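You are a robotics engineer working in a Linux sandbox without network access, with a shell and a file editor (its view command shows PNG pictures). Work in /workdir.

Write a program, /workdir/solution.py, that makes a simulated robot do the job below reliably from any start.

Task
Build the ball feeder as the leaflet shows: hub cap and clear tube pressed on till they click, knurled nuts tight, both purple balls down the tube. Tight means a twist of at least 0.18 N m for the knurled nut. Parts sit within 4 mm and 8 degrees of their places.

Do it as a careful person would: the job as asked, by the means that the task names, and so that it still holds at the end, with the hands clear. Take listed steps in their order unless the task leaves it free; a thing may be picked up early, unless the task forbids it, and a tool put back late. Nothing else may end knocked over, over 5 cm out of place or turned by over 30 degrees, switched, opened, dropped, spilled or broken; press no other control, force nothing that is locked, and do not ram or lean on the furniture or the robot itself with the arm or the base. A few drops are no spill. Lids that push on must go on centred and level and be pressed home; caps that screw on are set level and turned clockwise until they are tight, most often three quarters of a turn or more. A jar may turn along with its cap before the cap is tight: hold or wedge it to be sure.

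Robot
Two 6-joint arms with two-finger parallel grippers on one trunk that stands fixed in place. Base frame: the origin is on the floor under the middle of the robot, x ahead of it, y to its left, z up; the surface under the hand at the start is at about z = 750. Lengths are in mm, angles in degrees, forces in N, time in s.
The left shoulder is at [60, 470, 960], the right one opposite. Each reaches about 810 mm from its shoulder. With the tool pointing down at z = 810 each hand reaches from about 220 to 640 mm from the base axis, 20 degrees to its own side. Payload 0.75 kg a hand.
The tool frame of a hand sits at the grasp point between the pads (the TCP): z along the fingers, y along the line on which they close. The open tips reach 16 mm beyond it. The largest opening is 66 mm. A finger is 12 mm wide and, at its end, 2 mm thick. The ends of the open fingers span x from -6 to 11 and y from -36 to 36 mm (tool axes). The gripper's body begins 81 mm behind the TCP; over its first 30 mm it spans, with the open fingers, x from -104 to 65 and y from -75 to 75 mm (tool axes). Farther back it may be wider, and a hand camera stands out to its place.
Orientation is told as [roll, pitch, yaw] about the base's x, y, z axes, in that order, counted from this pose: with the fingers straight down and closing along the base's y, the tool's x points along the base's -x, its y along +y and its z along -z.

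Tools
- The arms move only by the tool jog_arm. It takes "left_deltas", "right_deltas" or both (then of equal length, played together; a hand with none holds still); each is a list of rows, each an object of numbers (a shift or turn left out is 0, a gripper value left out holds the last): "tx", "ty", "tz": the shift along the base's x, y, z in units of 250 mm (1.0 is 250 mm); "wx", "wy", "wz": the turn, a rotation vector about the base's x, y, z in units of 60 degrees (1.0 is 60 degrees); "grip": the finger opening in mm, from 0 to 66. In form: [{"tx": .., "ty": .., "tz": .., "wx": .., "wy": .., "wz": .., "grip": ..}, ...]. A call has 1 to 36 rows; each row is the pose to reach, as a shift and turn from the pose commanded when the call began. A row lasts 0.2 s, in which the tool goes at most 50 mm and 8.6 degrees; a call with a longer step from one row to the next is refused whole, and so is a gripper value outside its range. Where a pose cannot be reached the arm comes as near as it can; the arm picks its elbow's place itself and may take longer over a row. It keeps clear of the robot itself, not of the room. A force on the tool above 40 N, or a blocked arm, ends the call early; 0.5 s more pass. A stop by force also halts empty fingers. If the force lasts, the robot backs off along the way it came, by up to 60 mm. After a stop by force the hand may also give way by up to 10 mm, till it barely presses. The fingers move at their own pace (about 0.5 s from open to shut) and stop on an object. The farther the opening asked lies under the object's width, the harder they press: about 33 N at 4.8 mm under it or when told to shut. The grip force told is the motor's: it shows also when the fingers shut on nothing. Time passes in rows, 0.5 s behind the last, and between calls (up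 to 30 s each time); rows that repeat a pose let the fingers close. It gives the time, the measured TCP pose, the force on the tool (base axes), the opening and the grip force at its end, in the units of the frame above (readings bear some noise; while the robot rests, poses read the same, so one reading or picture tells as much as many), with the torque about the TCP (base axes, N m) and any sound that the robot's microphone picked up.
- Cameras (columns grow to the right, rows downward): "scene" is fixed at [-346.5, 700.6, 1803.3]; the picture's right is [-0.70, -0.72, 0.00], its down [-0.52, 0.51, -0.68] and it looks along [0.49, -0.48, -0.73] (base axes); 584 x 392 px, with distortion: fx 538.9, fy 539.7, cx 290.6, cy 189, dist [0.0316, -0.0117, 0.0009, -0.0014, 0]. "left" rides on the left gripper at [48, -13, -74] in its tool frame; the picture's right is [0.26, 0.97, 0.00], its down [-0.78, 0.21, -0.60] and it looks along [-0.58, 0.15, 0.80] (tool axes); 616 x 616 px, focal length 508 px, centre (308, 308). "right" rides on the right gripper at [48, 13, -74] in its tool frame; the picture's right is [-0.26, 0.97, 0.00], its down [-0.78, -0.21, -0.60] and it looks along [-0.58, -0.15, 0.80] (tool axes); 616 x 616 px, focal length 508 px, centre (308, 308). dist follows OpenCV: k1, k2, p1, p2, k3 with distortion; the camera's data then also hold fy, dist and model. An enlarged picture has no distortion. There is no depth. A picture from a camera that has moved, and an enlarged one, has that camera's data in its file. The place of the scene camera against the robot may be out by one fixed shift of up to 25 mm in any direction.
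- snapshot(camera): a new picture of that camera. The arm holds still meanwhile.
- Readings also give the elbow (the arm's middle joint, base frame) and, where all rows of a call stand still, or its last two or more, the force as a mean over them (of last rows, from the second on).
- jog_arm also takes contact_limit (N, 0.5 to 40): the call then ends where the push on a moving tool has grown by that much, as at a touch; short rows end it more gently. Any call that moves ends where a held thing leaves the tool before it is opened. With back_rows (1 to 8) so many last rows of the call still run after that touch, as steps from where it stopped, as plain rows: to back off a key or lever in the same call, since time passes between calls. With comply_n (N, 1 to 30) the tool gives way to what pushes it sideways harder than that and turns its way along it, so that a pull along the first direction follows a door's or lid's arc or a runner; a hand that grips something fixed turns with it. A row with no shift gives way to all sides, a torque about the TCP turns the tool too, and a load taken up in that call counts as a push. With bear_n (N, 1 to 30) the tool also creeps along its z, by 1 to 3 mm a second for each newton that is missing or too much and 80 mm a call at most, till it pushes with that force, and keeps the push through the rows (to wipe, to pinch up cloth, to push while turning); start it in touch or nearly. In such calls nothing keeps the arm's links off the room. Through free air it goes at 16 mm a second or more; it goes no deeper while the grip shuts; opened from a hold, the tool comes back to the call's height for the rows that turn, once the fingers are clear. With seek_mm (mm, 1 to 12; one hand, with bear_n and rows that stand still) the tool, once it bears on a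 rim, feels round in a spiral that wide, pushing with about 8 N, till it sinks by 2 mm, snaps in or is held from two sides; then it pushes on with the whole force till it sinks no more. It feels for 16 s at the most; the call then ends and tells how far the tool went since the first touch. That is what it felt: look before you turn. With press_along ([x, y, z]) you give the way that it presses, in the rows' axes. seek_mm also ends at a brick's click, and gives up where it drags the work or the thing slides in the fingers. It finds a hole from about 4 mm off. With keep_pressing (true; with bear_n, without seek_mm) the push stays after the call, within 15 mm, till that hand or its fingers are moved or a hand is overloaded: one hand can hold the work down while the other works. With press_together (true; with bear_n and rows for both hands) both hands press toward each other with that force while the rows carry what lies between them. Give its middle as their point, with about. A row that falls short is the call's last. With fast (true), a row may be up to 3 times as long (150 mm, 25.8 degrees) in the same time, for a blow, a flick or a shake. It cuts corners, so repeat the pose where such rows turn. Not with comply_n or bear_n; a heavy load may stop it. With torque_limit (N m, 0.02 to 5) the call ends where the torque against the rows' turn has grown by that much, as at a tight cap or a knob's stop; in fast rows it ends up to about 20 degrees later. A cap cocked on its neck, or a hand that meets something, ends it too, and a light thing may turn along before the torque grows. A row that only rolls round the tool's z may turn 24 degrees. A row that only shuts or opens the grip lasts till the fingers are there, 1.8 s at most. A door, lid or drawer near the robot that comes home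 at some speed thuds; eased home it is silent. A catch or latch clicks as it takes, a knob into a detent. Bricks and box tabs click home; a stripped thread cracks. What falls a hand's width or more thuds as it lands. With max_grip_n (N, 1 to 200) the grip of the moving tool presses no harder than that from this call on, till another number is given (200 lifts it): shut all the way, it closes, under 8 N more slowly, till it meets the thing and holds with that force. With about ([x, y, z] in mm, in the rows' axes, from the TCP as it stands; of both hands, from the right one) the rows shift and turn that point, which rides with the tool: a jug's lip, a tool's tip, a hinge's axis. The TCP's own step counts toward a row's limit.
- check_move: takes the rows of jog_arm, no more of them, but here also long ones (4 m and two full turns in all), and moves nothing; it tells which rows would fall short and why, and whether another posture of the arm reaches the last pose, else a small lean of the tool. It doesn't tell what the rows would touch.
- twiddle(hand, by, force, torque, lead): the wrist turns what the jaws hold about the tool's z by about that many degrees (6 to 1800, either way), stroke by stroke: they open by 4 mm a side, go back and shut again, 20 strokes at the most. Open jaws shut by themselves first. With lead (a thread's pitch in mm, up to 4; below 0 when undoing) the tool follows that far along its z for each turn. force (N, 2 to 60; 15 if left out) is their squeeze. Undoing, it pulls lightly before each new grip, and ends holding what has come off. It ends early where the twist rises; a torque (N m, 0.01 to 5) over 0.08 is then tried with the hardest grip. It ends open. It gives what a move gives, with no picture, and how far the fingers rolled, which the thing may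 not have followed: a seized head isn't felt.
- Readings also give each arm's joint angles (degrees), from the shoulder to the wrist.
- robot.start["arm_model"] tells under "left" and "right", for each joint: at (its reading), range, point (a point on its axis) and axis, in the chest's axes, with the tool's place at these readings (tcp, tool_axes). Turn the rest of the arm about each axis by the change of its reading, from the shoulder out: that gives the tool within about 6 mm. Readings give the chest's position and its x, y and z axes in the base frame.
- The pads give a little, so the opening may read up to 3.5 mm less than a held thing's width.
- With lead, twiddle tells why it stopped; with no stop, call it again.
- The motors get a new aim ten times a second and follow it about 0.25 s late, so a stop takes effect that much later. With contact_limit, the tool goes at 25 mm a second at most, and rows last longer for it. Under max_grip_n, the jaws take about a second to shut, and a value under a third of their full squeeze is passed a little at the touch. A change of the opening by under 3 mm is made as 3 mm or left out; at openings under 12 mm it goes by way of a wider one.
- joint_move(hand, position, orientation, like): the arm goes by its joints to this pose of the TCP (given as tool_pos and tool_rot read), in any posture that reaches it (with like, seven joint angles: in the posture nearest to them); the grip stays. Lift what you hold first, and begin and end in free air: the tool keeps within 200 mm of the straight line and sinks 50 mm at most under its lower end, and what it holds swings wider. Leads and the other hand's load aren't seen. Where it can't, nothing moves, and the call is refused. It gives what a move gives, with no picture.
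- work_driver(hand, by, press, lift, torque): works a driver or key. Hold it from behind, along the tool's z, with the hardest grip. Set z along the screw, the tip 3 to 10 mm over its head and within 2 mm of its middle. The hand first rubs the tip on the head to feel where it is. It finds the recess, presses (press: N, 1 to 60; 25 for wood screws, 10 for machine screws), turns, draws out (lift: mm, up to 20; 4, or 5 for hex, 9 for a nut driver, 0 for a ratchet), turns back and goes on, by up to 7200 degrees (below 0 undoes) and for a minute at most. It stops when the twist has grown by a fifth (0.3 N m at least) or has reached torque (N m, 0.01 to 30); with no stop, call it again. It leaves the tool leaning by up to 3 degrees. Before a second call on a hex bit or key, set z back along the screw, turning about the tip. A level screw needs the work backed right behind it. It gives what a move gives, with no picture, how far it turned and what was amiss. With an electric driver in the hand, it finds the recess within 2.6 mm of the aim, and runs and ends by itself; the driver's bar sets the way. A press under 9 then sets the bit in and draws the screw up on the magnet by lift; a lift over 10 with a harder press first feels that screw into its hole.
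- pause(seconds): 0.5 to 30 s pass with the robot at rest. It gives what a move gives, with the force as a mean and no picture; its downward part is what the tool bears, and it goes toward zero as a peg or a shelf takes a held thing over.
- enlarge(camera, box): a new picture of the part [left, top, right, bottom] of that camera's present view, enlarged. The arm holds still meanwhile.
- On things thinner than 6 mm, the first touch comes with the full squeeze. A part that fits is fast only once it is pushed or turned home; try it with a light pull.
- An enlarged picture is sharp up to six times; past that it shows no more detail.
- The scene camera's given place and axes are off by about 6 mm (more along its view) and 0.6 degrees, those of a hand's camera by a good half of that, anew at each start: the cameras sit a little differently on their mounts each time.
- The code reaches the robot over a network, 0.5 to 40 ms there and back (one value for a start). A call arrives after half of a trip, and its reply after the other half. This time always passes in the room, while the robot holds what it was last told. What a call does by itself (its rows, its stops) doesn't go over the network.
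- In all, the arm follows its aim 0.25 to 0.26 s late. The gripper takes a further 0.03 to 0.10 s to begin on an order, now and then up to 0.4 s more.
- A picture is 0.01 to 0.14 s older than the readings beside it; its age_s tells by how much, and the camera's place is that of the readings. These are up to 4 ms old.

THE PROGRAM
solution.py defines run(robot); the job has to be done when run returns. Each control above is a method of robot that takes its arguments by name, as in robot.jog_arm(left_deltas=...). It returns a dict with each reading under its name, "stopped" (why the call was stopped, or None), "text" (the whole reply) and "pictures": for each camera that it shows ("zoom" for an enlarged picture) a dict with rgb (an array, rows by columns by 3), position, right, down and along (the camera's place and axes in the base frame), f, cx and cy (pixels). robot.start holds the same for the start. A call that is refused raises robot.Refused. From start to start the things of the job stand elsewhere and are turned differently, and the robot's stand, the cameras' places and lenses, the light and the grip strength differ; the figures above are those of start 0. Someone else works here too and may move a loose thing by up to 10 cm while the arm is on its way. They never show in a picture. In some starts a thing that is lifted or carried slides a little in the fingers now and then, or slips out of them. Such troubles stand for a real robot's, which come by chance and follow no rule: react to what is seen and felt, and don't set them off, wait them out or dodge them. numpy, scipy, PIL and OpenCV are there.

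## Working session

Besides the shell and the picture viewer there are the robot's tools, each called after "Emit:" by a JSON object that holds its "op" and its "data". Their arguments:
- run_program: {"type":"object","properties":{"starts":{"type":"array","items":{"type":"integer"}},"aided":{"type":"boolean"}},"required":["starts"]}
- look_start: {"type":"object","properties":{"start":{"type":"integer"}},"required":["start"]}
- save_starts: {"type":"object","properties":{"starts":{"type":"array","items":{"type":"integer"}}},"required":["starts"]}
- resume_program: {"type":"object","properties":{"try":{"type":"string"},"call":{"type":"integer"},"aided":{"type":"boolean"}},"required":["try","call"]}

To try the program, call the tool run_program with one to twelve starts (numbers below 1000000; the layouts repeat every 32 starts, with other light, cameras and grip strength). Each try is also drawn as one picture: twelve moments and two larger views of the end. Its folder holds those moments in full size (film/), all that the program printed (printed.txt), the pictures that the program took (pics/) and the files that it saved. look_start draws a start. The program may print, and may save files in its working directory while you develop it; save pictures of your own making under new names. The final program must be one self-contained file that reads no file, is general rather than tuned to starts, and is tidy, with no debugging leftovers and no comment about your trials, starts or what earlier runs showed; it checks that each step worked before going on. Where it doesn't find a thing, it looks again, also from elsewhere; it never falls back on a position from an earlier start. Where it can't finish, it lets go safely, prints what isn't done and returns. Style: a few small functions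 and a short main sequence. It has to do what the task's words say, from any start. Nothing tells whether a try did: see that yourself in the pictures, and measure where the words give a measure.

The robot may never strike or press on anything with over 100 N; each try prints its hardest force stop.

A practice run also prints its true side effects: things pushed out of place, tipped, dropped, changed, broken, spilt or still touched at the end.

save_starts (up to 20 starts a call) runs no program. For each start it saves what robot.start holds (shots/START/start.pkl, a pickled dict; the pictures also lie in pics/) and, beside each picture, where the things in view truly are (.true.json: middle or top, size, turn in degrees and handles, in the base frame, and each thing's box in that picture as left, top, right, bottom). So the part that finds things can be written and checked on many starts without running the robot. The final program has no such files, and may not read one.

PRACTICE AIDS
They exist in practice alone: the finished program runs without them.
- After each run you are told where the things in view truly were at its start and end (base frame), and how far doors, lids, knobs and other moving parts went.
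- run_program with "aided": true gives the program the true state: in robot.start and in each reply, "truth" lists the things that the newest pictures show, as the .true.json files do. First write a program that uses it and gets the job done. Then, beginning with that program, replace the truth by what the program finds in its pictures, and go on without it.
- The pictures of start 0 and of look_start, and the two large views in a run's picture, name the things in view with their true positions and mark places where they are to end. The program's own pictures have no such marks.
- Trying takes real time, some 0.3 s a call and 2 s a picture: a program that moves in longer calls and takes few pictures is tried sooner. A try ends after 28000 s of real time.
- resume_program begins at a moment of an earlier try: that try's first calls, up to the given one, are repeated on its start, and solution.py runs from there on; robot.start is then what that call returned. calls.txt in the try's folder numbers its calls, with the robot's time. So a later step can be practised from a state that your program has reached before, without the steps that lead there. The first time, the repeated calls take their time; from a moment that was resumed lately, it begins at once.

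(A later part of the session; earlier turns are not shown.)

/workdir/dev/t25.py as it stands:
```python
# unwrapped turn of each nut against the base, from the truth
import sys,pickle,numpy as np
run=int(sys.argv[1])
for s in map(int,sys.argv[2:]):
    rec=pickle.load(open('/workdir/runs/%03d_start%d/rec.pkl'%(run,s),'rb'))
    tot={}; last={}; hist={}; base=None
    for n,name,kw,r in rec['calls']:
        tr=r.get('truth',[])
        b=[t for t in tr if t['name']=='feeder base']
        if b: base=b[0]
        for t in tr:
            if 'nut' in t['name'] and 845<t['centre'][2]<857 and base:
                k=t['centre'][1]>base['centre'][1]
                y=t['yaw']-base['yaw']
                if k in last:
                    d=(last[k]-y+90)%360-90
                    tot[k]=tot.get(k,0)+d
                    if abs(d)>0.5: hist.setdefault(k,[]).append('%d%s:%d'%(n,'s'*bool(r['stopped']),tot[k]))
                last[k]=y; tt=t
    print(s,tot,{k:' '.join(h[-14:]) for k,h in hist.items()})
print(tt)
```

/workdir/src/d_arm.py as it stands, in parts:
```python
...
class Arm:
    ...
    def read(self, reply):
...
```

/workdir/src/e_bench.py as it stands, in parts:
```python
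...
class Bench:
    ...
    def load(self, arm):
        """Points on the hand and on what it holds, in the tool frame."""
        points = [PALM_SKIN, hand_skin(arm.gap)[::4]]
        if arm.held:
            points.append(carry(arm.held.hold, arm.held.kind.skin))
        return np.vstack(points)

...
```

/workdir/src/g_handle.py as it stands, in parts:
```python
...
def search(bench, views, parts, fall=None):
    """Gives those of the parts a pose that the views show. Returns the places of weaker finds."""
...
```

View /workdir/tmp/a.png

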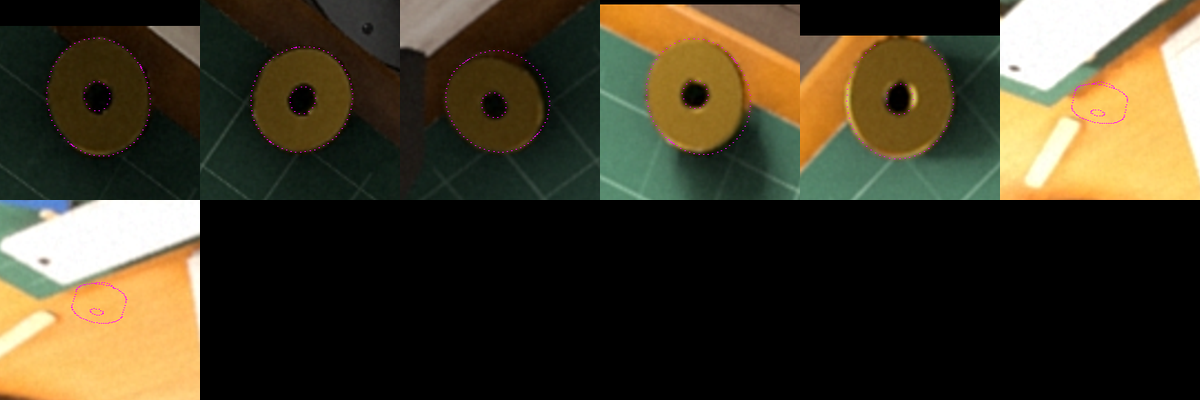

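Emit:
{"op": "run_program", "data": {"starts": [2,3,6,7,11,14], "aided": true}}

```text
start 2: the program ran to its end; ended at 1456 s after 819 calls; force stops 0; side effects: none; picture: runs/024_start2/film.png
truly, at the start (base frame, mm): servo middle [424.0, 223.0, 795.0], turned 153.0 degrees; ball chute middle [321.0, 216.0, 771.0], turned 81.0 degrees; shelf plate middle [475.0, -160.0, 767.0], turned -90.0 degrees; pocket wheel middle [431.0, 377.0, 772.0], turned 58.0 degrees; tube bridge middle [359.0, -279.0, 771.0], turned -81.0 degrees; purple ball middle [344.0, 2.0, 766.0], turned -166.0 degrees; knurled nut middle [320.0, 101.0, 764.0], turned 124.0 degrees; knurled nut middle [293.0, -166.0, 764.0], turned 144.0 degrees; hub cap middle [318.0, -108.0, 764.0], turned -128.0 degrees; clear tube middle [408.0, -126.0, 770.0], turned 3.0 degrees; green work board middle [390.0, 60.0, 757.0], turned -90.0 degrees; feeder base middle [440.0, 60.0, 807.0], turned -90.0 degrees; ball feeder leaflet middle [622.0, 30.0, 883.0], turned -90.0 degrees; craft stick middle [545.0, -350.0, 751.0], turned -78.0 degrees; ball dish middle [595.0, -450.0, 768.0], turned -90.0 degrees; blue ball middle [608.0, -445.0, 769.0], turned 90.0 degrees
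truly, at the end (base frame, mm): servo middle [443.0, 68.0, 813.0], turned -91.0 degrees; ball chute middle [421.0, 21.0, 789.0], turned -91.0 degrees; shelf plate middle [475.0, 56.0, 810.0], turned -91.0 degrees; pocket wheel middle [443.0, 58.0, 829.0], turned -91.0 degrees; tube bridge middle [475.0, 57.0, 830.0], turned 89.0 degrees; purple ball middle [474.0, 58.0, 822.0], turned 84.0 degrees; purple ball middle [475.0, 56.0, 841.0], turned 151.0 degrees; knurled nut middle [476.0, 119.0, 848.0], turned 146.0 degrees; knurled nut middle [474.0, -5.0, 848.0], turned -101.0 degrees; hub cap middle [443.0, 58.0, 851.0], turned -87.0 degrees; clear tube middle [475.0, 57.0, 867.0], turned -97.0 degrees; space key middle [675.0, 455.0, 854.0], slid to -0.0 (shut 0.0, open 2.0); left arrow key middle [711.0, 403.0, 854.0], slid to -0.0 (shut 0.0, open 2.0); M key middle [711.0, 442.0, 854.0], slid to -0.0 (shut 0.0, open 2.0); yellow ball middle [582.0, -455.0, 769.0], turned -90.0 degrees; green ball middle [590.0, -437.0, 769.0], turned 90.0 degrees
truly, parts that move: ctrl key slides from 0 (shut) to 2 (open) mm: -0 at the start, -0 to -0 on the way, -0 at the end; fn key slides from 0 (shut) to 2 (open) mm: -0 at the start, -0 to -0 on the way, -0 at the end; alt key slides from 0 (shut) to 2 (open) mm: -0 at the start, -0 to -0 on the way, -0 at the end; left shift key slides from 0 (shut) to 2 (open) mm: -0 at the start, -0 to -0 on the way, -0 at the end; Z key slides from 0 (shut) to 2 (open) mm: -0 at the start, -0 to -0 on the way, -0 at the end; space key slides from 0 (shut) to 2 (open) mm: -0 at the start, -0 to -0 on the way, -0 at the end; carrying handle turns from 0 (shut) to 90 (open) degrees: 0 at the start, 0 to 0 on the way, 0 at the end; right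 arrow key slides from 0 (shut) to 2 (open) mm: -0 at the start, -0 to -0 on the way, -0 at the end
The ball feeder is built.

start 3: the program ran to its end; ended at 1704 s after 961 calls; force stops 0; side effects: none; picture: runs/024_start3/film.png
truly, at the start (base frame, mm): servo middle [510.0, 155.0, 795.0], turned -90.0 degrees; ball chute middle [336.0, 0.0, 771.0], turned -151.0 degrees; shelf plate middle [525.0, -210.0, 767.0], turned -90.0 degrees; pocket wheel middle [490.0, 308.0, 772.0], turned 151.0 degrees; tube bridge middle [438.0, -251.0, 774.0], turned 81.0 degrees; purple ball middle [455.0, 145.0, 766.0], turned -133.0 degrees; purple ball middle [319.0, 178.0, 766.0], turned -139.0 degrees; knurled nut middle [322.0, -134.0, 764.0], turned -13.0 degrees; knurled nut middle [331.0, -240.0, 764.0], turned 7.0 degrees; hub cap middle [459.0, 204.0, 764.0], turned 43.0 degrees; clear tube middle [367.0, 93.0, 770.0], turned -7.0 degrees; green work board middle [440.0, 10.0, 757.0], turned -90.0 degrees; feeder base middle [490.0, 10.0, 807.0], turned -90.0 degrees; ball feeder leaflet middle [672.0, -20.0, 883.0], turned -90.0 degrees; craft stick middle [595.0, -400.0, 751.0], turned -78.0 degrees
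truly, at the end (base frame, mm): servo middle [499.0, 13.0, 813.0], turned -92.0 degrees; ball chute middle [475.0, -33.0, 789.0], turned -92.0 degrees; shelf plate middle [530.0, 1.0, 810.0], turned -93.0 degrees; pocket wheel middle [498.0, 4.0, 829.0], turned -3.0 degrees; tube bridge middle [530.0, 2.0, 830.0], turned 88.0 degrees; purple ball middle [531.0, 2.0, 841.0], turned -34.0 degrees; knurled nut middle [533.0, 63.0, 848.0], turned 20.0 degrees; knurled nut middle [528.0, -60.0, 848.0], turned -165.0 degrees; hub cap middle [498.0, 3.0, 851.0], turned -75.0 degrees; clear tube middle [530.0, 2.0, 867.0], turned -158.0 degrees; left shift key middle [688.0, 496.0, 854.0], slid to -0.0 (shut 0.0, open 2.0); caps key middle [705.0, 512.0, 854.0], slid to -0.0 (shut 0.0, open 2.0); space key middle [725.0, 404.0, 854.0], slid to -0.0 (shut 0.0, open 2.0); A key middle [718.0, 494.0, 854.0], slid to -0.0 (shut 0.0, open 2.0); S key middle [727.0, 480.0, 854.0], slid to -0.0 (shut 0.0, open 2.0); craft stick middle [595.0, -400.0, 751.0], turned -78.0 degrees
truly, parts that move: ctrl key slides from 0 (shut) to 2 (open) mm: -0 at the start, -0 to -0 on the way, -0 at the end; fn key slides from 0 (shut) to 2 (open) mm: -0 at the start, -0 to -0 on the way, -0 at the end; alt key slides from 0 (shut) to 2 (open) mm: -0 at the start, -0 to -0 on the way, -0 at the end; left shift key slides from 0 (shut) to 2 (open) mm: -0 at the start, -0 to -0 on the way, -0 at the end; Z key slides from 0 (shut) to 2 (open) mm: -0 at the start, -0 to -0 on the way, -0 at the end; carrying handle turns from 0 (shut) to 90 (open) degrees: 0 at the start, 0 to 0 on the way, 0 at the end; left arrow key slides from 0 (shut) to 2 (open) mm: -0 at the start, -0 to -0 on the way,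 -0 at the end; up arrow key slides from 0 (shut) to 2 (open) mm: -0 at the start, -0 to -0 on the way, -0 at the end
bridge: the bridge is not where it was
The ball feeder is built.

start 6: the program ran to its end; ended at 2085 s after 1193 calls; force stops 0; side effects: none; picture: runs/024_start6/film.png
truly, at the start (base frame, mm): servo middle [432.0, 282.0, 795.0], turned 169.0 degrees; ball chute middle [423.0, 45.0, 771.0], turned -20.0 degrees; shelf plate middle [575.0, -260.0, 767.0], turned -90.0 degrees; pocket wheel middle [539.0, 183.0, 772.0], turned -161.0 degrees; tube bridge middle [502.0, -260.0, 774.0], turned -90.0 degrees; purple ball middle [399.0, 114.0, 766.0], turned -98.0 degrees; purple ball middle [551.0, 312.0, 759.0], turned -14.0 degrees; knurled nut middle [503.0, 68.0, 764.0], turned -10.0 degrees; knurled nut middle [366.0, -68.0, 764.0], turned 175.0 degrees; hub cap middle [357.0, 1.0, 760.0], turned 100.0 degrees; clear tube middle [451.0, 111.0, 770.0], turned 35.0 degrees; green work board middle [490.0, -40.0, 757.0], turned -90.0 degrees; feeder base middle [540.0, -40.0, 807.0], turned -90.0 degrees; ball feeder leaflet middle [722.0, -70.0, 883.0], turned -90.0 degrees; craft stick middle [645.0, -450.0, 751.0], turned -78.0 degrees
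truly, at the end (base frame, mm): ball chute middle [528.0, -88.0, 789.0], turned -89.0 degrees; shelf plate middle [580.0, -50.0, 810.0], turned -89.0 degrees; pocket wheel middle [549.0, -51.0, 829.0], turned -89.0 degrees; tube bridge middle [580.0, -50.0, 830.0], turned -89.0 degrees; purple ball middle [581.0, -50.0, 841.0], turned -111.0 degrees; knurled nut middle [579.0, 11.0, 848.0], turned -93.0 degrees; knurled nut middle [582.0, -113.0, 848.0], turned 112.0 degrees; hub cap middle [549.0, -51.0, 851.0], turned -30.0 degrees; clear tube middle [580.0, -50.0, 867.0], turned 176.0 degrees; ctrl key middle [715.0, 440.0, 854.0], slid to -0.0 (shut 0.0, open 2.0); fn key middle [727.0, 423.0, 854.0], slid to -0.0 (shut 0.0, open 2.0); alt key middle [739.0, 406.0, 854.0], slid to -0.0 (shut 0.0, open 2.0); craft stick middle [645.0, -450.0, 751.0], turned -78.0 degrees; left shift key middle [738.0, 446.0, 854.0], slid to -0.0 (shut 0.0, open 2.0); Z key middle [754.0, 424.0, 854.0], slid to -0.0 (shut 0.0, open 2.0); caps key middle [755.0, 462.0, 854.0], slid to -0.0 (shut 0.0, open 2.0)
truly, parts that move: carrying handle turns from 0 (shut) to 90 (open) degrees: 0 at the start, 0 to 0 on the way, 0 at the end; space key slides from 0 (shut) to 2 (open) mm: -0 at the start, -0 to -0 on the way, -0 at the end; ctrl key slides from 0 (shut) to 2 (open) mm: -0 at the start, -0 to -0 on the way, -0 at the end; fn key slides from 0 (shut) to 2 (open) mm: -0 at the start, -0 to -0 on the way, -0 at the end; alt key slides from 0 (shut) to 2 (open) mm: -0 at the start, -0 to -0 on the way, -0 at the end; left shift key slides from 0 (shut) to 2 (open) mm: -0 at the start, -0 to -0 on the way, -0 at the end; Z key slides from 0 (shut) to 2 (open) mm: -0 at the start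, -0 to -0 on the way, -0 at the end; left arrow key slides from 0 (shut) to 2 (open) mm: -0 at the start, -0 to -0 on the way, -0 at the end
shelf: the right arm: stopped in row 5 (right hand): the arm was blocked; the commanded pose is now the measured one
The ball feeder is built.

start 7: the program ran to its end; ended at 1393 s after 735 calls; force stops 0; side effects: none; picture: runs/024_start7/film.png
truly, at the start (base frame, mm): servo middle [370.0, -25.0, 795.0], turned 176.0 degrees; ball chute middle [347.0, -310.0, 771.0], turned -76.0 degrees; shelf plate middle [425.0, -360.0, 767.0], turned -90.0 degrees; pocket wheel middle [423.0, 183.0, 772.0], turned 162.0 degrees; tube bridge middle [343.0, -475.0, 771.0], turned 104.0 degrees; purple ball middle [300.0, -171.0, 766.0], turned 10.0 degrees; purple ball middle [240.0, 163.0, 766.0], turned -117.0 degrees; knurled nut middle [216.0, -439.0, 764.0], turned 43.0 degrees; knurled nut middle [343.0, -260.0, 764.0], turned -168.0 degrees; hub cap middle [261.0, -456.0, 764.0], turned 94.0 degrees; clear tube middle [267.0, -24.0, 770.0], turned -28.0 degrees; green work board middle [340.0, -140.0, 757.0], turned -90.0 degrees; feeder base middle [390.0, -140.0, 807.0], turned -90.0 degrees; ball feeder leaflet middle [572.0, -170.0, 883.0], turned -90.0 degrees; craft stick middle [495.0, -550.0, 751.0], turned -78.0 degrees; yellow ball middle [532.0, -656.0, 769.0], turned -90.0 degrees
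truly, at the end (base frame, mm): servo middle [393.0, -127.0, 813.0], turned -92.0 degrees; ball chute middle [369.0, -173.0, 789.0], turned -92.0 degrees; shelf plate middle [425.0, -138.0, 810.0], turned 88.0 degrees; pocket wheel middle [393.0, -137.0, 829.0], turned 90.0 degrees; tube bridge middle [425.0, -138.0, 830.0], turned -92.0 degrees; purple ball middle [425.0, -139.0, 841.0], turned -66.0 degrees; purple ball middle [424.0, -137.0, 822.0], turned 26.0 degrees; knurled nut middle [423.0, -200.0, 848.0], turned -64.0 degrees; knurled nut middle [427.0, -76.0, 848.0], turned 85.0 degrees; hub cap middle [393.0, -137.0, 851.0], turned 27.0 degrees; clear tube middle [425.0, -138.0, 867.0], turned 154.0 degrees; ctrl key middle [565.0, 340.0, 854.0], slid to -0.0 (shut 0.0, open 2.0); left shift key middle [588.0, 346.0, 854.0], slid to -0.0 (shut 0.0, open 2.0); fn key middle [577.0, 323.0, 854.0], slid to -0.0 (shut 0.0, open 2.0); caps key middle [604.0, 362.0, 854.0], slid to -0.0 (shut 0.0, open 2.0); alt key middle [589.0, 306.0, 854.0], slid to -0.0 (shut 0.0, open 2.0)
truly, parts that move: fn key slides from 0 (shut) to 2 (open) mm: -0 at the start, -0 to -0 on the way, -0 at the end; ctrl key slides from 0 (shut) to 2 (open) mm: -0 at the start, -0 to -0 on the way, -0 at the end; alt key slides from 0 (shut) to 2 (open) mm: -0 at the start, -0 to -0 on the way, -0 at the end; left shift key slides from 0 (shut) to 2 (open) mm: -0 at the start, -0 to -0 on the way, -0 at the end; Z key slides from 0 (shut) to 2 (open) mm: -0 at the start, -0 to -0 on the way, -0 at the end; caps key slides from 0 (shut) to 2 (open) mm: -0 at the start, -0 to -0 on the way, -0 at the end; tab key slides from 0 (shut) to 2 (open) mm: -0 at the start, -0 to -0 on the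 way, -0 at the end; carrying handle turns from 0 (shut) to 90 (open) degrees: 0 at the start, 0 to 0 on the way, 0 at the end
The ball feeder is built.

start 11: the program ran to its end; ended at 1358 s after 712 calls; force stops 0; side effects: none; picture: runs/024_start11/film.png
truly, at the start (base frame, mm): servo middle [223.0, 285.0, 795.0], turned -91.0 degrees; ball chute middle [255.0, 165.0, 771.0], turned 152.0 degrees; shelf plate middle [425.0, -210.0, 767.0], turned -90.0 degrees; pocket wheel middle [385.0, 326.0, 772.0], turned -137.0 degrees; tube bridge middle [303.0, -191.0, 774.0], turned -176.0 degrees; purple ball middle [268.0, 329.0, 766.0], turned 101.0 degrees; purple ball middle [434.0, 133.0, 766.0], turned -176.0 degrees; knurled nut middle [277.0, -291.0, 764.0], turned -180.0 degrees; knurled nut middle [368.0, -313.0, 764.0], turned 78.0 degrees; hub cap middle [384.0, 135.0, 764.0], turned -14.0 degrees; clear tube middle [230.0, -315.0, 770.0], turned -20.0 degrees; feeder base middle [390.0, 10.0, 807.0], turned -90.0 degrees; green work board middle [340.0, 10.0, 757.0], turned -90.0 degrees; ball feeder leaflet middle [572.0, -20.0, 883.0], turned -90.0 degrees; craft stick middle [495.0, -400.0, 751.0], turned -78.0 degrees
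truly, at the end (base frame, mm): servo middle [396.0, 19.0, 813.0], turned -91.0 degrees; ball chute middle [374.0, -27.0, 789.0], turned -91.0 degrees; shelf plate middle [427.0, 8.0, 810.0], turned -91.0 degrees; pocket wheel middle [396.0, 9.0, 829.0], turned 88.0 degrees; tube bridge middle [428.0, 8.0, 830.0], turned 89.0 degrees; purple ball middle [428.0, 9.0, 841.0], turned 153.0 degrees; knurled nut middle [429.0, 70.0, 848.0], turned 54.0 degrees; knurled nut middle [426.0, -54.0, 848.0], turned -115.0 degrees; hub cap middle [396.0, 9.0, 851.0], turned 11.0 degrees; clear tube middle [428.0, 8.0, 867.0], turned -176.0 degrees; ctrl key middle [565.0, 490.0, 854.0], slid to -0.0 (shut 0.0, open 2.0); space key middle [625.0, 404.0, 854.0], slid to -0.0 (shut 0.0, open 2.0); V key middle [633.0, 433.0, 854.0], slid to -0.0 (shut 0.0, open 2.0); B key middle [642.0, 419.0, 854.0], slid to -0.0 (shut 0.0, open 2.0); F key middle [646.0, 453.0, 854.0], slid to -0.0 (shut 0.0, open 2.0); N key middle [652.0, 406.0, 854.0], slid to -0.0 (shut 0.0, open 2.0)
truly, parts that move: ctrl key slides from 0 (shut) to 2 (open) mm: -0 at the start, -0 to -0 on the way, -0 at the end; fn key slides from 0 (shut) to 2 (open) mm: -0 at the start, -0 to -0 on the way, -0 at the end; alt key slides from 0 (shut) to 2 (open) mm: -0 at the start, -0 to -0 on the way, -0 at the end; left shift key slides from 0 (shut) to 2 (open) mm: -0 at the start, -0 to -0 on the way, -0 at the end; Z key slides from 0 (shut) to 2 (open) mm: -0 at the start, -0 to -0 on the way, -0 at the end; X key slides from 0 (shut) to 2 (open) mm: -0 at the start, -0 to -0 on the way, -0 at the end; carrying handle turns from 0 (shut) to 90 (open) degrees: 0 at the start, 0 to 0 on the way, 0 at the end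; space key slides from 0 (shut) to 2 (open) mm: -0 at the start, -0 to -0 on the way, -0 at the end
cap: the left arm: out of reach
The ball feeder is built.

start 14: the program ran to its end; ended at 1611 s after 814 calls; force stops 4, the hardest at 43 N; side effects: none; picture: runs/024_start14/film.png
truly, at the start (base frame, mm): servo middle [370.0, 130.0, 795.0], turned 29.0 degrees; ball chute middle [248.0, 115.0, 771.0], turned -22.0 degrees; shelf plate middle [425.0, -210.0, 767.0], turned -90.0 degrees; pocket wheel middle [365.0, 289.0, 772.0], turned 28.0 degrees; tube bridge middle [352.0, -210.0, 774.0], turned -90.0 degrees; purple ball middle [273.0, 12.0, 766.0], turned -46.0 degrees; purple ball middle [241.0, 228.0, 766.0], turned -108.0 degrees; knurled nut middle [252.0, -132.0, 764.0], turned -127.0 degrees; knurled nut middle [237.0, -193.0, 764.0], turned -79.0 degrees; hub cap middle [227.0, 364.0, 759.0], turned 170.0 degrees; clear tube middle [416.0, -317.0, 770.0], turned -9.0 degrees; feeder base middle [390.0, 10.0, 807.0], turned -90.0 degrees; green work board middle [340.0, 10.0, 757.0], turned -90.0 degrees; craft stick middle [495.0, -400.0, 751.0], turned -78.0 degrees; ball feeder leaflet middle [572.0, -20.0, 883.0], turned -90.0 degrees; green ball middle [539.0, -487.0, 769.0], turned 90.0 degrees
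truly, at the end (base frame, mm): servo middle [398.0, 16.0, 813.0], turned -94.0 degrees; ball chute middle [374.0, -29.0, 789.0], turned -93.0 degrees; shelf plate middle [430.0, 5.0, 810.0], turned -93.0 degrees; pocket wheel middle [397.0, 6.0, 829.0], turned 176.0 degrees; tube bridge middle [430.0, 5.0, 830.0], turned -94.0 degrees; purple ball middle [430.0, 6.0, 841.0], turned -36.0 degrees; knurled nut middle [434.0, 67.0, 848.0], turned 78.0 degrees; knurled nut middle [426.0, -57.0, 848.0], turned 103.0 degrees; hub cap middle [398.0, 6.0, 851.0], turned 113.0 degrees; clear tube middle [430.0, 5.0, 867.0], turned 151.0 degrees; fn key middle [577.0, 473.0, 854.0], slid to -0.0 (shut 0.0, open 2.0); space key middle [625.0, 404.0, 854.0], slid to -0.0 (shut 0.0, open 2.0); N key middle [652.0, 406.0, 854.0], slid to -0.0 (shut 0.0, open 2.0); craft stick middle [495.0, -400.0, 751.0], turned -78.0 degrees; green ball middle [539.0, -487.0, 769.0], turned 90.0 degrees; G key middle [656.0, 439.0, 854.0], slid to -0.0 (shut 0.0, open 2.0)
truly, parts that move: ctrl key slides from 0 (shut) to 2 (open) mm: -0 at the start, -0 to -0 on the way, -0 at the end; fn key slides from 0 (shut) to 2 (open) mm: -0 at the start, -0 to -0 on the way, -0 at the end; alt key slides from 0 (shut) to 2 (open) mm: -0 at the start, -0 to -0 on the way, -0 at the end; left shift key slides from 0 (shut) to 2 (open) mm: -0 at the start, -0 to -0 on the way, -0 at the end; Z key slides from 0 (shut) to 2 (open) mm: -0 at the start, -0 to -0 on the way, -0 at the end; space key slides from 0 (shut) to 2 (open) mm: -0 at the start, -0 to -0 on the way, -0 at the end; carrying handle turns from 0 (shut) to 90 (open) degrees: 0 at the start, 0 to 0 on the way, 0 at the end; N key slides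 from 0 (shut) to 2 (open) mm: -0 at the start, -0 to -0 on the way, -0 at the end
cap: the left arm: stopped in row 9 (left hand): the force on the tool passed its limit at 43 N (the readings are from after the stop); the commanded pose is now the measured one
cap: the left arm: stopped in row 8 (left hand): the force on the tool passed its limit at 41 N (the readings are from after the stop); the commanded pose is now the measured one
cap: the left arm: stopped in row 9 (left hand): the force on the tool passed its limit at 40 N (the readings are from after the stop); the commanded pose is now the measured one
cap: the left arm: stopped in row 8 (left hand): the force on the tool passed its limit at 40 N (the readings are from after the stop); the commanded pose is now the measured one
The ball feeder is built.
```

```bash
cd /workdir; export OMP_NUM_THREADS=1; cp -r src src_run024; python3 dev/over.py 24; python3 dev/t25.py 24 2 3 6 7 11 14
```

```text
--- start 2 [' 819 1456.0 cpu 89.540667448']
servo@34  in-0.1 rv.49/.82 | chute@66  in-0.2 rv.80/.92 | shelf@92  in0.0 rv.81/.88 | wheel@126  in-0.2 rv.88/.92 | cap@157  in0.7 p rv.77/.83 | bridge@193  in0.6 rv.85/.74 | nut@226  in0.1 rv.83/.84 | tighten@254 left tilt 0 sweep 170 ............R...R...R..R rv.77/.88 | nut@436  in0.2 rv.76/.71 | tighten@468 left tilt 25 sweep 90 ........................R...R..R rv.76/.90 | tube@704  rr in0.4 pppp rv.54/.86 | ball@756  in-1.4 | ball@782  in-2.9 balls [0.93 1.  ]
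--- start 3 [' 961 1703.7 cpu 98.381248559']
servo@34  r in-0.4 rv.55/.87 | chute@79  in-0.4 rv.86/.74 | shelf@111  in-0.0 rv.86/.99 | wheel@145  in-0.2 rv.90/.93 | cap@177  in0.7 pp rv.75/.78 | bridge@211  !!the bridge is not where it was | bridge@230  in0.2 rv.84/.71 | nut@266  SLID rrrrr in0.8 rv.79/.80 | tighten@356 left tilt 25 sweep 110 ....................R...R..R rv.82/.85 | nut@563  rr in-0.1 rv.80/.79 | tighten@617 right tilt 30 sweep 90 ........................R...R..R rv.80/.77 | tube@854  r in0.1 ppp rv.45/.85 | ball@900  in-2.1 | ball@926  in-0.6 balls [1. 1.]
--- start 6 ['1193 2085.1 cpu 117.580910859']
servo@34   in-0.3 rv.53/.73 | chute@87  in-0.7 rv.79/.51 | shelf@122  r !!the right arm: stopped in row 5 (right h | shelf@172  in0.2 rv.82/.96 | wheel@208  r SLID r SLID in-0.2 rv.83/.70 | cap@266  in1.4 rv.90/.95 | bridge@299  in0.1 rv.81/.74 | nut@331  in-0.2 rv.77/.72 | tighten@366 left tilt 40 sweep 50 ...........................................R....R..R rv.80/.76 | nut@757  in-0.8 rv.74/.73 | tighten@789 right tilt 30 sweep 90 ........................R...R..R rv.77/.61 | tube@1045  rrrrr in2.1 pppp rv.28/.74 | ball@1135  in-0.6 | ball@1162  SLID in-1.1 balls [0.62 0.84]
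--- start 7 [' 735 1392.8 cpu 96.441165747']
servo@36  in0.2 rv.47/.82 rv.54/.81 | chute@77  rrrrr in-0.4 rv.89/.88 | shelf@161  in-0.1 rv.87/.98 | wheel@192  in0.1 rv.80/.72 | cap@227  in0.4 rv.94/.98 | bridge@259  in-0.3 rv.82/.78 | nut@291  in-0.8 rv.71/.83 | tighten@324 right tilt 0 sweep 170 ...........R....R..R rv.76/.89 | nut@483  in-0.2 rv.75/.79 | tighten@512 right tilt 0 sweep 170 .............R..R rv.75/.81 | tube@643  in0.6 pppp rv.45/.83 | ball@676  in-0.0 | ball@699  in-2.3 balls [0.77 0.98]
--- start 11 [' 712 1358.0 cpu 99.137005195']
servo@34  SLID in0.2 rv.54/.82 | chute@69  in-0.3 rv.78/.88 | shelf@98  in-0.7 rv.87/.99 | wheel@135  in-0.1 rv.91/.71 | cap@165  SLID r !!the left arm: out of reach | cap@215  in-1.1 rv.82/.92 | bridge@244  in0.3 rv.86/.83 | nut@279  in0.3 rv.78/.80 | tighten@305 left tilt 0 sweep 170 ............R..R rv.77/.74 | nut@433  in-0.6 rv.69/.76 | tighten@462 right tilt 0 sweep 170 ..........R....R..R rv.71/.79 | tube@621  in0.5 ppp rv.36/.88 | ball@652  in-1.5 | ball@677  in-1.8 balls [0.95 1.  ]
--- start 14 [' 814 1611.1 cpu 182.13513000700001']
servo@34  in0.1 rv.52/.82 | chute@64   rrrrr in-0.1 rv.81/.91 | shelf@166  in-0.4 rv.89/.99 | wheel@200  in0.7 rv.91/.93 | cap@231  !!the left arm: stopped in row 9 (left han | cap@254  !!the left arm: stopped in row 8 (left han | cap@277  !!the left arm: stopped in row 9 (left han | cap@319  !!the left arm: stopped in row 8 (left han | cap@343  in2.3 pp rv.84/.88 | bridge@378  in-0.1 rv.86/.83 | nut@406  in-1.0 rv.75/.76 | tighten@440 left tilt 0 sweep 170 ............R..R rv.76/.77 | nut@567  in-0.8 rv.79/.86 | tighten@594 right tilt 0 sweep 170 ............R..R rv.75/.81 | tube@718  in0.4 ppp rv.50/.96 | ball@753  in-2.4 | ball@777  in-1.2 balls [0.79 0.98]
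2 {True: 2258.0, False: 2298.0} {True: '383:2224 384:2225 397:2246 419:2260 532:2259 555:2260 556:2259 623:2260 668:2259 674:2258 676:2259 677:2258 696s:2259 699:2258', False: '611:1793 617:1883 624:1973 633:2062 634:2063 640:2152 641:2153 647s:2184 654:2202 661:2232 668:2259 675s:2268 682:2272 689:2298'}
3 {True: 2223.0, False: 2227.0} {True: '548:2224 610:2223 624:2224 637:2223 645:2224 651:2223 653:2224 660:2223 716:2224 722:2223 752:2224 758:2223 767:2224 774:2223', False: '767:1899 774:1988 775:1989 781:2079 788:2169 795s:2199 796:2198 801:2199 802:2202 808:2201 809:2203 816:2225 829:2226 846s:2227'}
6 {True: 2279.0, False: 2247.0} {True: '867:2282 874:2283 891:2282 896:2283 927:2282 974:2281 979:2282 980s:2281 981:2280 987:2279 995:2280 1003:2279 1004:2280 1011:2279', False: '952:1875 959:1965 966:2055 972:2056 973:2145 979:2146 980s:2185 981:2184 987:2204 995:2205 1003:2204 1004:2234 1021:2236 1030:2247'}
7 {True: 2186.0, False: 2185.0} {True: '411:1847 412s:1866 413:1865 420:1895 428:1925 436:1954 437:1955 445:2125 452s:2178 460:2183 467:2185 468:2186 583:2187 634:2186', False: '576:1347 577:1508 584:1678 585:1679 590:1678 591:1845 598:2015 606:2175 613s:2183 620:2185 628:2186 634:2185 635s:2186 724:2185'}
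11 {True: 2210.0, False: 2231.0} {True: '394:2037 400s:2191 408:2208 417:2210 418:2211 424:2210 425s:2211 426:2210 456:2211 486:2210 517:2211 564:2210 614:2211 615:2210', False: '543:1693 550s:1814 551:1813 558:1843 564:1841 565:1870 572:1869 573:1898 574:1899 582:2067 589s:2230 597:2229 598:2230 605:2231'}
14 {True: 2211.0, False: 2194.0} {True: '523:1698 524:1868 531:2036 532:2037 537:2038 538s:2187 539:2186 545:2209 546:2210 552:2211 553:2212 688:2211 689s:2212 709:2211', False: '655:1353 661:1523 667:1522 668:1693 674:1692 675:1860 682:2032 688:2031 689s:2177 690:2176 696:2191 702:2192 703:2195 709:2194'}
{'name': 'knurled nut', 'centre': [426.0, -57.0, 848.0], 'size': [26.0, 26.0, 14.0], 'yaw': 103.0, 'tilt': 0, 'foot_top_z': [841.0, 855.0]}
```

```bash
cd /workdir; cat dev/tr.py; grep -n "=====\|TROUBLE\|plan " runs/024_start14/log.txt | cut -c1-220 | sed -n 8,30p; echo; grep -n -B12 -A6 "TROUBLE" runs/024_start6/log.txt | grep -v " look " | cut -c1-220; echo;  grep -n -B8 -A3 "TROUBLE" runs/024_start11/log.txt | grep -v " look " | cut -c1-300
```

```text
# usage: tr.py run start name from to : truth changes of a thing
import sys,pickle
run,s,key,a,b=int(sys.argv[1]),int(sys.argv[2]),sys.argv[3],int(sys.argv[4]),int(sys.argv[5])
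rec=pickle.load(open('/workdir/runs/%03d_start%d/rec.pkl'%(run,s),'rb')); last=None; o=[]
for n,name,kw,r in rec['calls']:
    if a<=n<=b and 'truth' in r:
        t=[(*map(int,t['centre']),'t%d'%t['tilt']) for t in r['truth'] if key in t['name']]
        if t!=last: o.append('%d%s:%s'%(n,name[0],str(t).replace(' ','').replace("'",'')[1:-1]))
        last=t
print(' '.join(o))
194: 200  416.6 ===== wheel
198: 205  426.1 plan wheel cost 0.0 [('left', [0.0, 0.0, 24.0], 'tilts', [5, 5], array([-0.,  0., 57.]))]
225: 231  471.7 ===== cap
229: 235  478.4 plan cap cost 11.3 [('left', [0.0, 0.0, 8.0], 'tilts', [40, 55], array([ 0.,  0., 87.]))]
238: 244  504.9 TROUBLE the left arm: stopped in row 9 (left hand): the force on the tool passed its limit at 43 N (the readings are from after the stop); the commanded pose is now the measured one
250: 254  520.4 ===== cap
256: 258  527.2 plan cap cost 11.8 [('left', [0.0, 0.0, 8.0], 'tilts', [25, 75], array([ 0.,  0., 87.]))]
271: 267  553.9 TROUBLE the left arm: stopped in row 8 (left hand): the force on the tool passed its limit at 41 N (the readings are from after the stop); the commanded pose is now the measured one
283: 277  569.3 ===== cap
289: 281  576.1 plan cap cost 14.6 [('left', [0.0, 0.0, 8.0], 'tilts', [40, 55], array([ 0.,  0., 87.]))]
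300: 288  601.0 TROUBLE the left arm: stopped in row 9 (left hand): the force on the tool passed its limit at 40 N (the readings are from after the stop); the commanded pose is now the measured one
338: 319  644.6 ===== cap
345: 324  660.6 plan cap cost 14.1 [('left', [0.0, 0.0, 8.0], 'tilts', [28, 70], array([ 0.,  0., 87.]))]
360: 333  687.3 TROUBLE the left arm: stopped in row 8 (left hand): the force on the tool passed its limit at 40 N (the readings are from after the stop); the commanded pose is now the measured one
372: 343  702.1 ===== cap
378: 347  709.0 plan cap cost 15.6 [('left', [0.0, 0.0, 8.0], 'tilts', [22, 80], array([ 0.,  0., 87.]))]
434: 378  775.6 ===== bridge
441: 383  784.8 plan bridge cost 3.0 [('right', [54.0, 0.0, 20.0], 'tilts', [15, 15], array([32., -0., 56.]))]
484: 406  824.2 ===== nut
490: 410  829.8 plan nut cost 1.1 [('right', [0.0, 0.0, 7.5], 'tilts', [25, 25], array([33., 62., 90.]))]
543: 440  889.6 ===== tighten
775: 567 1135.2 ===== nut
782: 572 1145.3 plan nut cost 0.4 [('right', [0.0, 0.0, 7.5], 'tilts', [5, 5], array([ 35., -61.,  90.]))]

127- 143  279.2    line_up 3.38 [ 2.61 -1.26  0.59] [-0.17 -0.1  -0.42]
128- 144  282.9    line_up 0.76 [-0.14 -0.71  0.14] [ 0.04 -0.18 -0.08]
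129- 145  286.9    line_up 1.81 [1.47 0.68 3.46] [ 0.23 -0.27  0.17]
130- 146  290.6    line_up 1.93 [-1.31 -1.03 -3.08] [-0.17  0.32 -0.26]
131- 147  294.1    lower [-0.52 -0.75  5.  ] led 0.0 [1.7 0.5 0.6]
132- 148  295.4    lower [-0.51 -1.03  1.2 ] led 3.2 [1.3 1.3 1. ]
133- 149  296.5    lower [-0.6  -1.01 -1.7 ] led 4.3 [1.2 0.4 1.5]
134- 149  296.5    lower [-0.6  -1.01 42.3 ] led 4.3 [1.2 0.4 1.5]
135- 150  298.2    lower [-0.56 -0.25 26.42] led 8.4 [1.1 0.9 3.3]
136- 151  300.0    lower [ 0.06 -0.31 10.94] led 12.9 [-4.8 -4.   8.6]
137- 151  300.0    RIM [ 0.5  -0.23 11.73  0.7  -0.4  -0.36] (0, 0)
138- 154  305.6     jog_arm {} | stops so far: 1 | stopped in row 5 (right hand): the arm was blocked; the commanded pose is now the measured one
139: 154  305.6 TROUBLE the right arm: stopped in row 5 (right hand): the arm was blocked; the commanded pose is now the measured one
140- 155  307.1     pause {'seconds': 1} | stops so far: 1
141- 156  308.2     jog_arm {} | stops so far: 1
142- 157  309.7     pause {'seconds': 1} | stops so far: 1
143- 158  310.8     jog_arm {} | stops so far: 1
144- 159  314.4     jog_arm {} | stops so far: 1
145- 160  318.1     jog_arm {} | stops so far: 1

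188- 193  363.4    hold 0.71 [ 0.22  0.01  0.23 -0.01 -0.03 -0.  ] gap 16.3
189- 193  363.4    other 0.80
190- 193  363.4    base [-0.85  1.46 -0.04] at [-0.83  1.37 -0.06] met 0.57
191- 194  365.6    line_up 2.84 [ 2.84  0.1  -6.3 ] [ 0.22 -0.15 -0.16]
192- 195  368.3    line_up 1.47 [-1.35  0.59  4.39] [ 0.39 -0.04  0.14]
193- 196  371.8    line_up 3.61 [ 1.81 -3.13  5.5 ] [-0.98 -0.46 -0.12]
194- 197  375.4    line_up 0.88 [ 0.22 -0.85  2.25] [-0.23  0.06 -0.11]
195- 198  377.3     jog_arm {} | left hand out of reach, approached as far as the arm can: row 7 (row 7: the arm is stretched; short by 5.0 mm and 0.0 degrees)
196: 198  377.3 TROUBLE the left arm: out of reach
199- 207  392.1    base [0.19 0.22 0.  ] at [ 0.21  0.13 -0.02] met 0.79
```

```bash
cd /workdir; export OMP_NUM_THREADS=1; cat dev/t25.py; cat > dev/t31.py <<'E'
import sys,pickle,re,numpy as np
run=int(sys.argv[1])
for s in map(int,sys.argv[2:]):
    d='/workdir/runs/%03d_start%d'%(run,s); rec=pickle.load(open(d+'/rec.pkl','rb')); L=open(d+'/log.txt',errors='replace').read().split('\n')
    marks=[int(l.split()[0]) for l in L if '=====' in l]; T=[int(l.split()[0]) for l in L if '===== tighten' in l]
    for a in T:
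        b=min([m for m in marks if m>a]+[99999]); rows=[l for l in L if l.split() and l.split()[0].isdigit() and a<=int(l.split()[0])<=b]
        xy=[np.array(re.search(r'\[(.*?)\]',l).group(1).split(),float) for l in rows if l.split()[2]=='nut'][0]
        ang=[]; last=None; tot=0
        for n,name,kw,r in rec['calls']:
            if a<=n<=b and 'truth' in r:
                base=[t for t in r['truth'] if t['name']=='knurled nut' and t['centre'][2]>840]
                if not base: continue
                t=max(base,key=lambda t:t['centre'][1]*np.sign(xy[1]))
                if last is not None and abs(t['centre'][1]-last['centre'][1])>40: continue
                if last is not None: tot+=(last['yaw']-t['yaw']+30)%360-30
                last=t; ang.append((n,tot,t['centre'][2]))
        o=[]; g=None
        for l in rows:
            w=l.split()
            if w[2]=='gripped': g=w[4]
            if w[2]=='by': by=w[3]
            if w[2]=='turned':
                n=int(w[0]); nxt=[x for x in ang if x[0]>n][:1]; lim=re.search(r"torque_limit': ([\d.]+)",l).group(1)
                o.append('%s%s/%s t%s>%d'%('R' if 'RESISTED' in l else '',by,lim[1:],w[-1],nxt[0][1] if nxt else -1))
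        print(s,'grip',g,'|',' | '.join(o[-9:]))
E
python3 dev/t31.py 24 2 3 6 7 11 14
```

```text
# unwrapped turn of each nut against the base, from the truth
import sys,pickle,numpy as np
run=int(sys.argv[1])
for s in map(int,sys.argv[2:]):
    rec=pickle.load(open('/workdir/runs/%03d_start%d/rec.pkl'%(run,s),'rb'))
    tot={}; last={}; hist={}; base=None
    for n,name,kw,r in rec['calls']:
        tr=r.get('truth',[])
        b=[t for t in tr if t['name']=='feeder base']
        if b: base=b[0]
        for t in tr:
            if 'nut' in t['name'] and 845<t['centre'][2]<857 and base:
                k=t['centre'][1]>base['centre'][1]
                y=t['yaw']-base['yaw']
                if k in last:
                    d=(last[k]-y+90)%360-90
                    tot[k]=tot.get(k,0)+d
                    if abs(d)>0.5: hist.setdefault(k,[]).append('%d%s:%d'%(n,'s'*bool(r['stopped']),tot[k]))
                last[k]=y; tt=t
    print(s,tot,{k:' '.join(h[-14:]) for k,h in hist.items()})
print(tt)
2 grip 26.9 | 29.4/.19 t0.10>2209 | R2.8/.15 t-0.08>2209 | 29.4/.4 t0.12>2225 | 29.1/.4 t0.08>2225 | 28.9/.19 t0.13>2246 | R7.0/.15 t-0.08>2246 | 29.7/.4 t-0.01>2246 | 28.7/.4 t0.16>2260 | R1.8/.19 t-0.15>2260
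2 grip 27.3 | 89.7/.15 t0.09>2155 | R33.1/.15 t-0.11>2186 | 29.9/.4 t0.13>2204 | 29.5/.4 t0.09>2234 | 29.6/.19 t0.13>2262 | R9.3/.15 t-0.17>2271 | 29.5/.4 t0.10>2275 | 29.1/.4 t0.16>2301 | R0.5/.19 t-0.09>2301
3 grip 32.8 | 108.9/.15 t0.15>2180 | R11.2/.15 t-0.11>2191 | 28.6/.4 t0.12>2201 | 29.3/.4 t0.09>2214 | 29.3/.19 t0.10>2221 | R3.4/.15 t-0.15>2221 | 29.4/.4 t0.11>2221 | 29.3/.4 t0.13>2222 | R3.0/.19 t-0.02>2222
3 grip 32.5 | 90.4/.15 t0.12>2171 | R33.3/.15 t-0.12>2201 | 29.6/.4 t0.11>2204 | 30.1/.4 t0.12>2206 | 29.7/.19 t0.05>2228 | R1.4/.15 t-0.14>2228 | 29.5/.4 t0.26>2229 | 29.6/.4 t0.21>2229 | R3.6/.19 t-0.10>2230
6 grip 33.2 | R20.6/.15 t-0.05>2171 | 28.6/.4 t0.29>2183 | 30.2/.4 t0.13>2187 | 30.2/.19 t0.06>2195 | 49.3/.15 t0.22>2239 | R13.9/.15 t-0.03>2252 | 30.1/.4 t0.09>2257 | 29.9/.4 t0.21>2278 | R1.2/.19 t-0.13>2277
6 grip 32.9 | 91.0/.15 t0.07>2148 | R43.2/.15 t-0.04>2187 | 30.8/.4 t0.14>2207 | 29.7/.4 t0.16>2207 | 29.5/.19 t0.15>2236 | R1.4/.15 t-0.19>2237 | 30.3/.4 t0.11>2239 | 30.2/.4 t0.09>2250 | R3.6/.19 t-0.21>2250
7 grip 23.3 | R19.1/.15 t-0.11>1866 | 29.3/.4 t0.03>1896 | 29.5/.4 t0.02>1926 | 29.4/.19 t0.07>1956 | 169.2/.15 t0.07>2126 | R71.6/.15 t-0.21>2179 | 28.8/.4 t0.17>2184 | 27.9/.4 t0.24>2187 | R22.0/.19 t-0.04>2187
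7 grip 23.1 | 169.0/.3 t0.08>1508 | 169.2/.3 t0.02>1679 | 169.2/.15 t0.06>1845 | 168.9/.15 t0.06>2015 | 169.4/.15 t0.07>2175 | R6.0/.15 t-0.17>2183 | 29.3/.4 t0.10>2185 | 29.2/.4 t0.13>2186 | R11.2/.19 t-0.06>2187
11 grip 32.8 | 169.1/.3 t0.05>1360 | 169.2/.3 t0.04>1528 | 169.0/.15 t0.04>1698 | 169.4/.15 t0.07>1869 | 169.4/.15 t0.03>2037 | R152.7/.15 t-0.19>2190 | 27.6/.4 t0.29>2207 | 27.2/.4 t0.33>2210 | R1.0/.19 t-0.12>2209
11 grip 32.9 | R121.9/.15 t-0.07>1814 | 29.6/.4 t0.06>1844 | 30.0/.4 t0.09>1872 | 29.6/.19 t0.03>1901 | 169.7/.15 t0.01>2069 | R161.2/.15 t-0.11>2232 | 28.9/.4 t0.21>2232 | 29.0/.4 t0.18>2233 | R9.7/.19 t0.01>2233
14 grip 33.5 | 169.3/.3 t0.10>1357 | 169.2/.3 t0.03>1525 | 169.4/.15 t0.08>1696 | 169.6/.15 t0.05>1868 | 169.0/.15 t0.02>2037 | R149.4/.15 t-0.10>2186 | 26.9/.4 t0.39>2210 | 27.2/.4 t0.38>2212 | R1.1/.19 t-0.10>2212
14 grip 33.3 | 169.2/.3 t0.03>1354 | 169.6/.3 t-0.01>1524 | 170.0/.3 t0.02>1694 | 169.9/.3 t0.01>1861 | 170.0/.15 t0.01>2033 | R144.8/.15 t-0.15>2177 | 30.1/.4 t0.07>2193 | 29.9/.4 t0.17>2197 | R2.3/.19 t-0.16>2197
```

```bash
cd /workdir; export OMP_NUM_THREADS=1; cat > dev/t32.py <<'E'
import sys,pickle,re,numpy as np
run=int(sys.argv[1])
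for s in map(int,sys.argv[2:]):
    d='/workdir/runs/%03d_start%d'%(run,s); rec=pickle.load(open(d+'/rec.pkl','rb')); L=open(d+'/log.txt',errors='replace').read().split('\n')
    marks=[int(l.split()[0]) for l in L if '=====' in l]; T=[int(l.split()[0]) for l in L if '===== tighten' in l]
    for a in T:
        b=min([m for m in marks if m>a]+[99999]); rows=[l for l in L if l.split() and l.split()[0].isdigit() and a<=int(l.split()[0])<=b]
        xy=[np.array(re.search(r'\[(.*?)\]',l).group(1).split(),float) for l in rows if l.split()[2]=='nut'][0]
        ang=[]; last=None; tot=0
        for n,name,kw,r in rec['calls']:
            if a<=n<=b and 'truth' in r:
                base=[t for t in r['truth'] if t['name']=='knurled nut' and t['centre'][2]>840]
                if not base: continue
                t=max(base,key=lambda t:t['centre'][1]*np.sign(xy[1]))
                if last is not None and abs(t['centre'][1]-last['centre'][1])>40: continue
                if last is not None: tot+=(last['yaw']-t['yaw']+30)%360-30
                last=t; ang.append((tot,t['centre'][2],t['foot_top_z'][0],t['tilt']))
        A=np.array(ang); k=A[:,0]>100; lo=np.max(A[k,0]-360*(853-A[k,1])-360); hi=np.min(A[k,0]-360*(853-A[k,1]))
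        first=[]; [first.append('%d:%d/t%d'%(x[0],x[1],x[3])) for i,x in enumerate(ang) if i==0 or x!=ang[i-1]]
        print(s,[l.split()[6] for l in rows if 'stroke' in l],'end',tot,'854->853 between %d and %d'%(lo,hi),'|',' '.join(first[:8]))
E
python3 dev/t32.py 24 2 3 6 7 11 14; python3 dev/t32.py 23 2 12 14
```

```text
2 ['0'] end 2260.0 854->853 between 146 and 160 | 0:854/t0 160:853/t0 161:853/t0 162:853/t0 336:853/t0 505:853/t0 506:853/t0 669:852/t0
2 ['25'] end 2301.0 854->853 between 386 and 174 | 0:854/t0 87:854/t0 175:853/t0 265:853/t0 354:853/t0 444:853/t0 445:853/t0 534:852/t0
3 ['25'] end 2222.0 854->853 between 153 and 153 | 0:854/t0 110:854/t0 111:854/t0 222:853/t0 223:853/t0 329:853/t0 439:853/t0 549:852/t0
3 ['30'] end 2230.0 854->853 between 189 and 180 | 0:854/t0 -1:854/t0 89:854/t0 90:854/t0 180:853/t0 181:853/t0 271:853/t0 272:853/t0
6 ['40'] end 2277.0 854->853 between 135 and 127 | 0:854/t0 1:854/t0 49:854/t0 50:854/t0 102:854/t0 103:854/t0 153:853/t0 199:853/t0
6 ['30'] end 2250.0 854->853 between 90 and 167 | 0:854/t0 89:854/t0 90:854/t0 179:853/t0 268:853/t0 357:853/t0 440:853/t0 529:852/t0
7 ['0'] end 2187.0 854->853 between 126 and 147 | 0:854/t0 171:853/t0 172:853/t0 171:853/t0 339:853/t0 338:853/t0 507:852/t0 677:852/t0
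7 ['0'] end 2187.0 854->853 between 125 and 146 | 0:854/t0 168:853/t0 169:853/t0 168:853/t0 336:853/t0 337:853/t0 506:852/t0 507:852/t0
11 ['0'] end 2209.0 854->853 between 151 and 151 | 0:854/t0 1:854/t0 170:853/t0 171:853/t0 342:853/t0 511:852/t0 511:853/t0 511:853/t0
11 ['0'] end 2233.0 854->853 between 149 and 149 | 0:854/t0 170:853/t0 171:853/t0 170:853/t0 340:853/t0 509:852/t0 509:853/t0 509:853/t0
14 ['0'] end 2212.0 854->853 between 148 and 148 | 0:854/t0 -1:854/t0 168:853/t0 169:853/t0 338:853/t0 339:853/t0 508:852/t0 508:853/t0
14 ['0'] end 2197.0 854->853 between 128 and 147 | 0:854/t0 171:853/t0 170:853/t0 340:853/t0 507:852/t0 678:852/t0 848:852/t0 847:852/t0
2 ['0'] end 2201.0 854->853 between 148 and 174 | 0:854/t0 1:854/t0 174:853/t0 175:853/t0 345:853/t0 507:853/t0 507:853/t0 508:853/t0
2 ['25'] end 2204.0 854->853 between 635 and 184 | 0:854/t0 93:854/t0 94:854/t0 184:853/t0 185:853/t0 274:853/t0 275:853/t0 364:853/t0
12 ['10'] end 2191.0 854->853 between 137 and 157 | 0:854/t0 129:854/t0 129:854/t0 130:854/t0 261:853/t0 388:853/t0 389:853/t0 517:852/t0
12 ['0'] end 2208.0 854->853 between 148 and 169 | 0:854/t0 1:854/t0 170:853/t0 169:853/t0 338:853/t0 508:853/t0 508:853/t0 506:853/t0
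14 ['0'] end 2093.0 854->853 between 125 and 148 | 0:854/t0 1:854/t0 171:853/t0 338:853/t0 508:852/t0 509:852/t0 679:852/t0 845:852/t0
14 ['0'] end 2218.0 854->853 between 154 and 147 | 0:854/t0 0:855/t0 170:853/t0 339:853/t0 340:853/t0 339:853/t0 507:852/t0 507:853/t0
```

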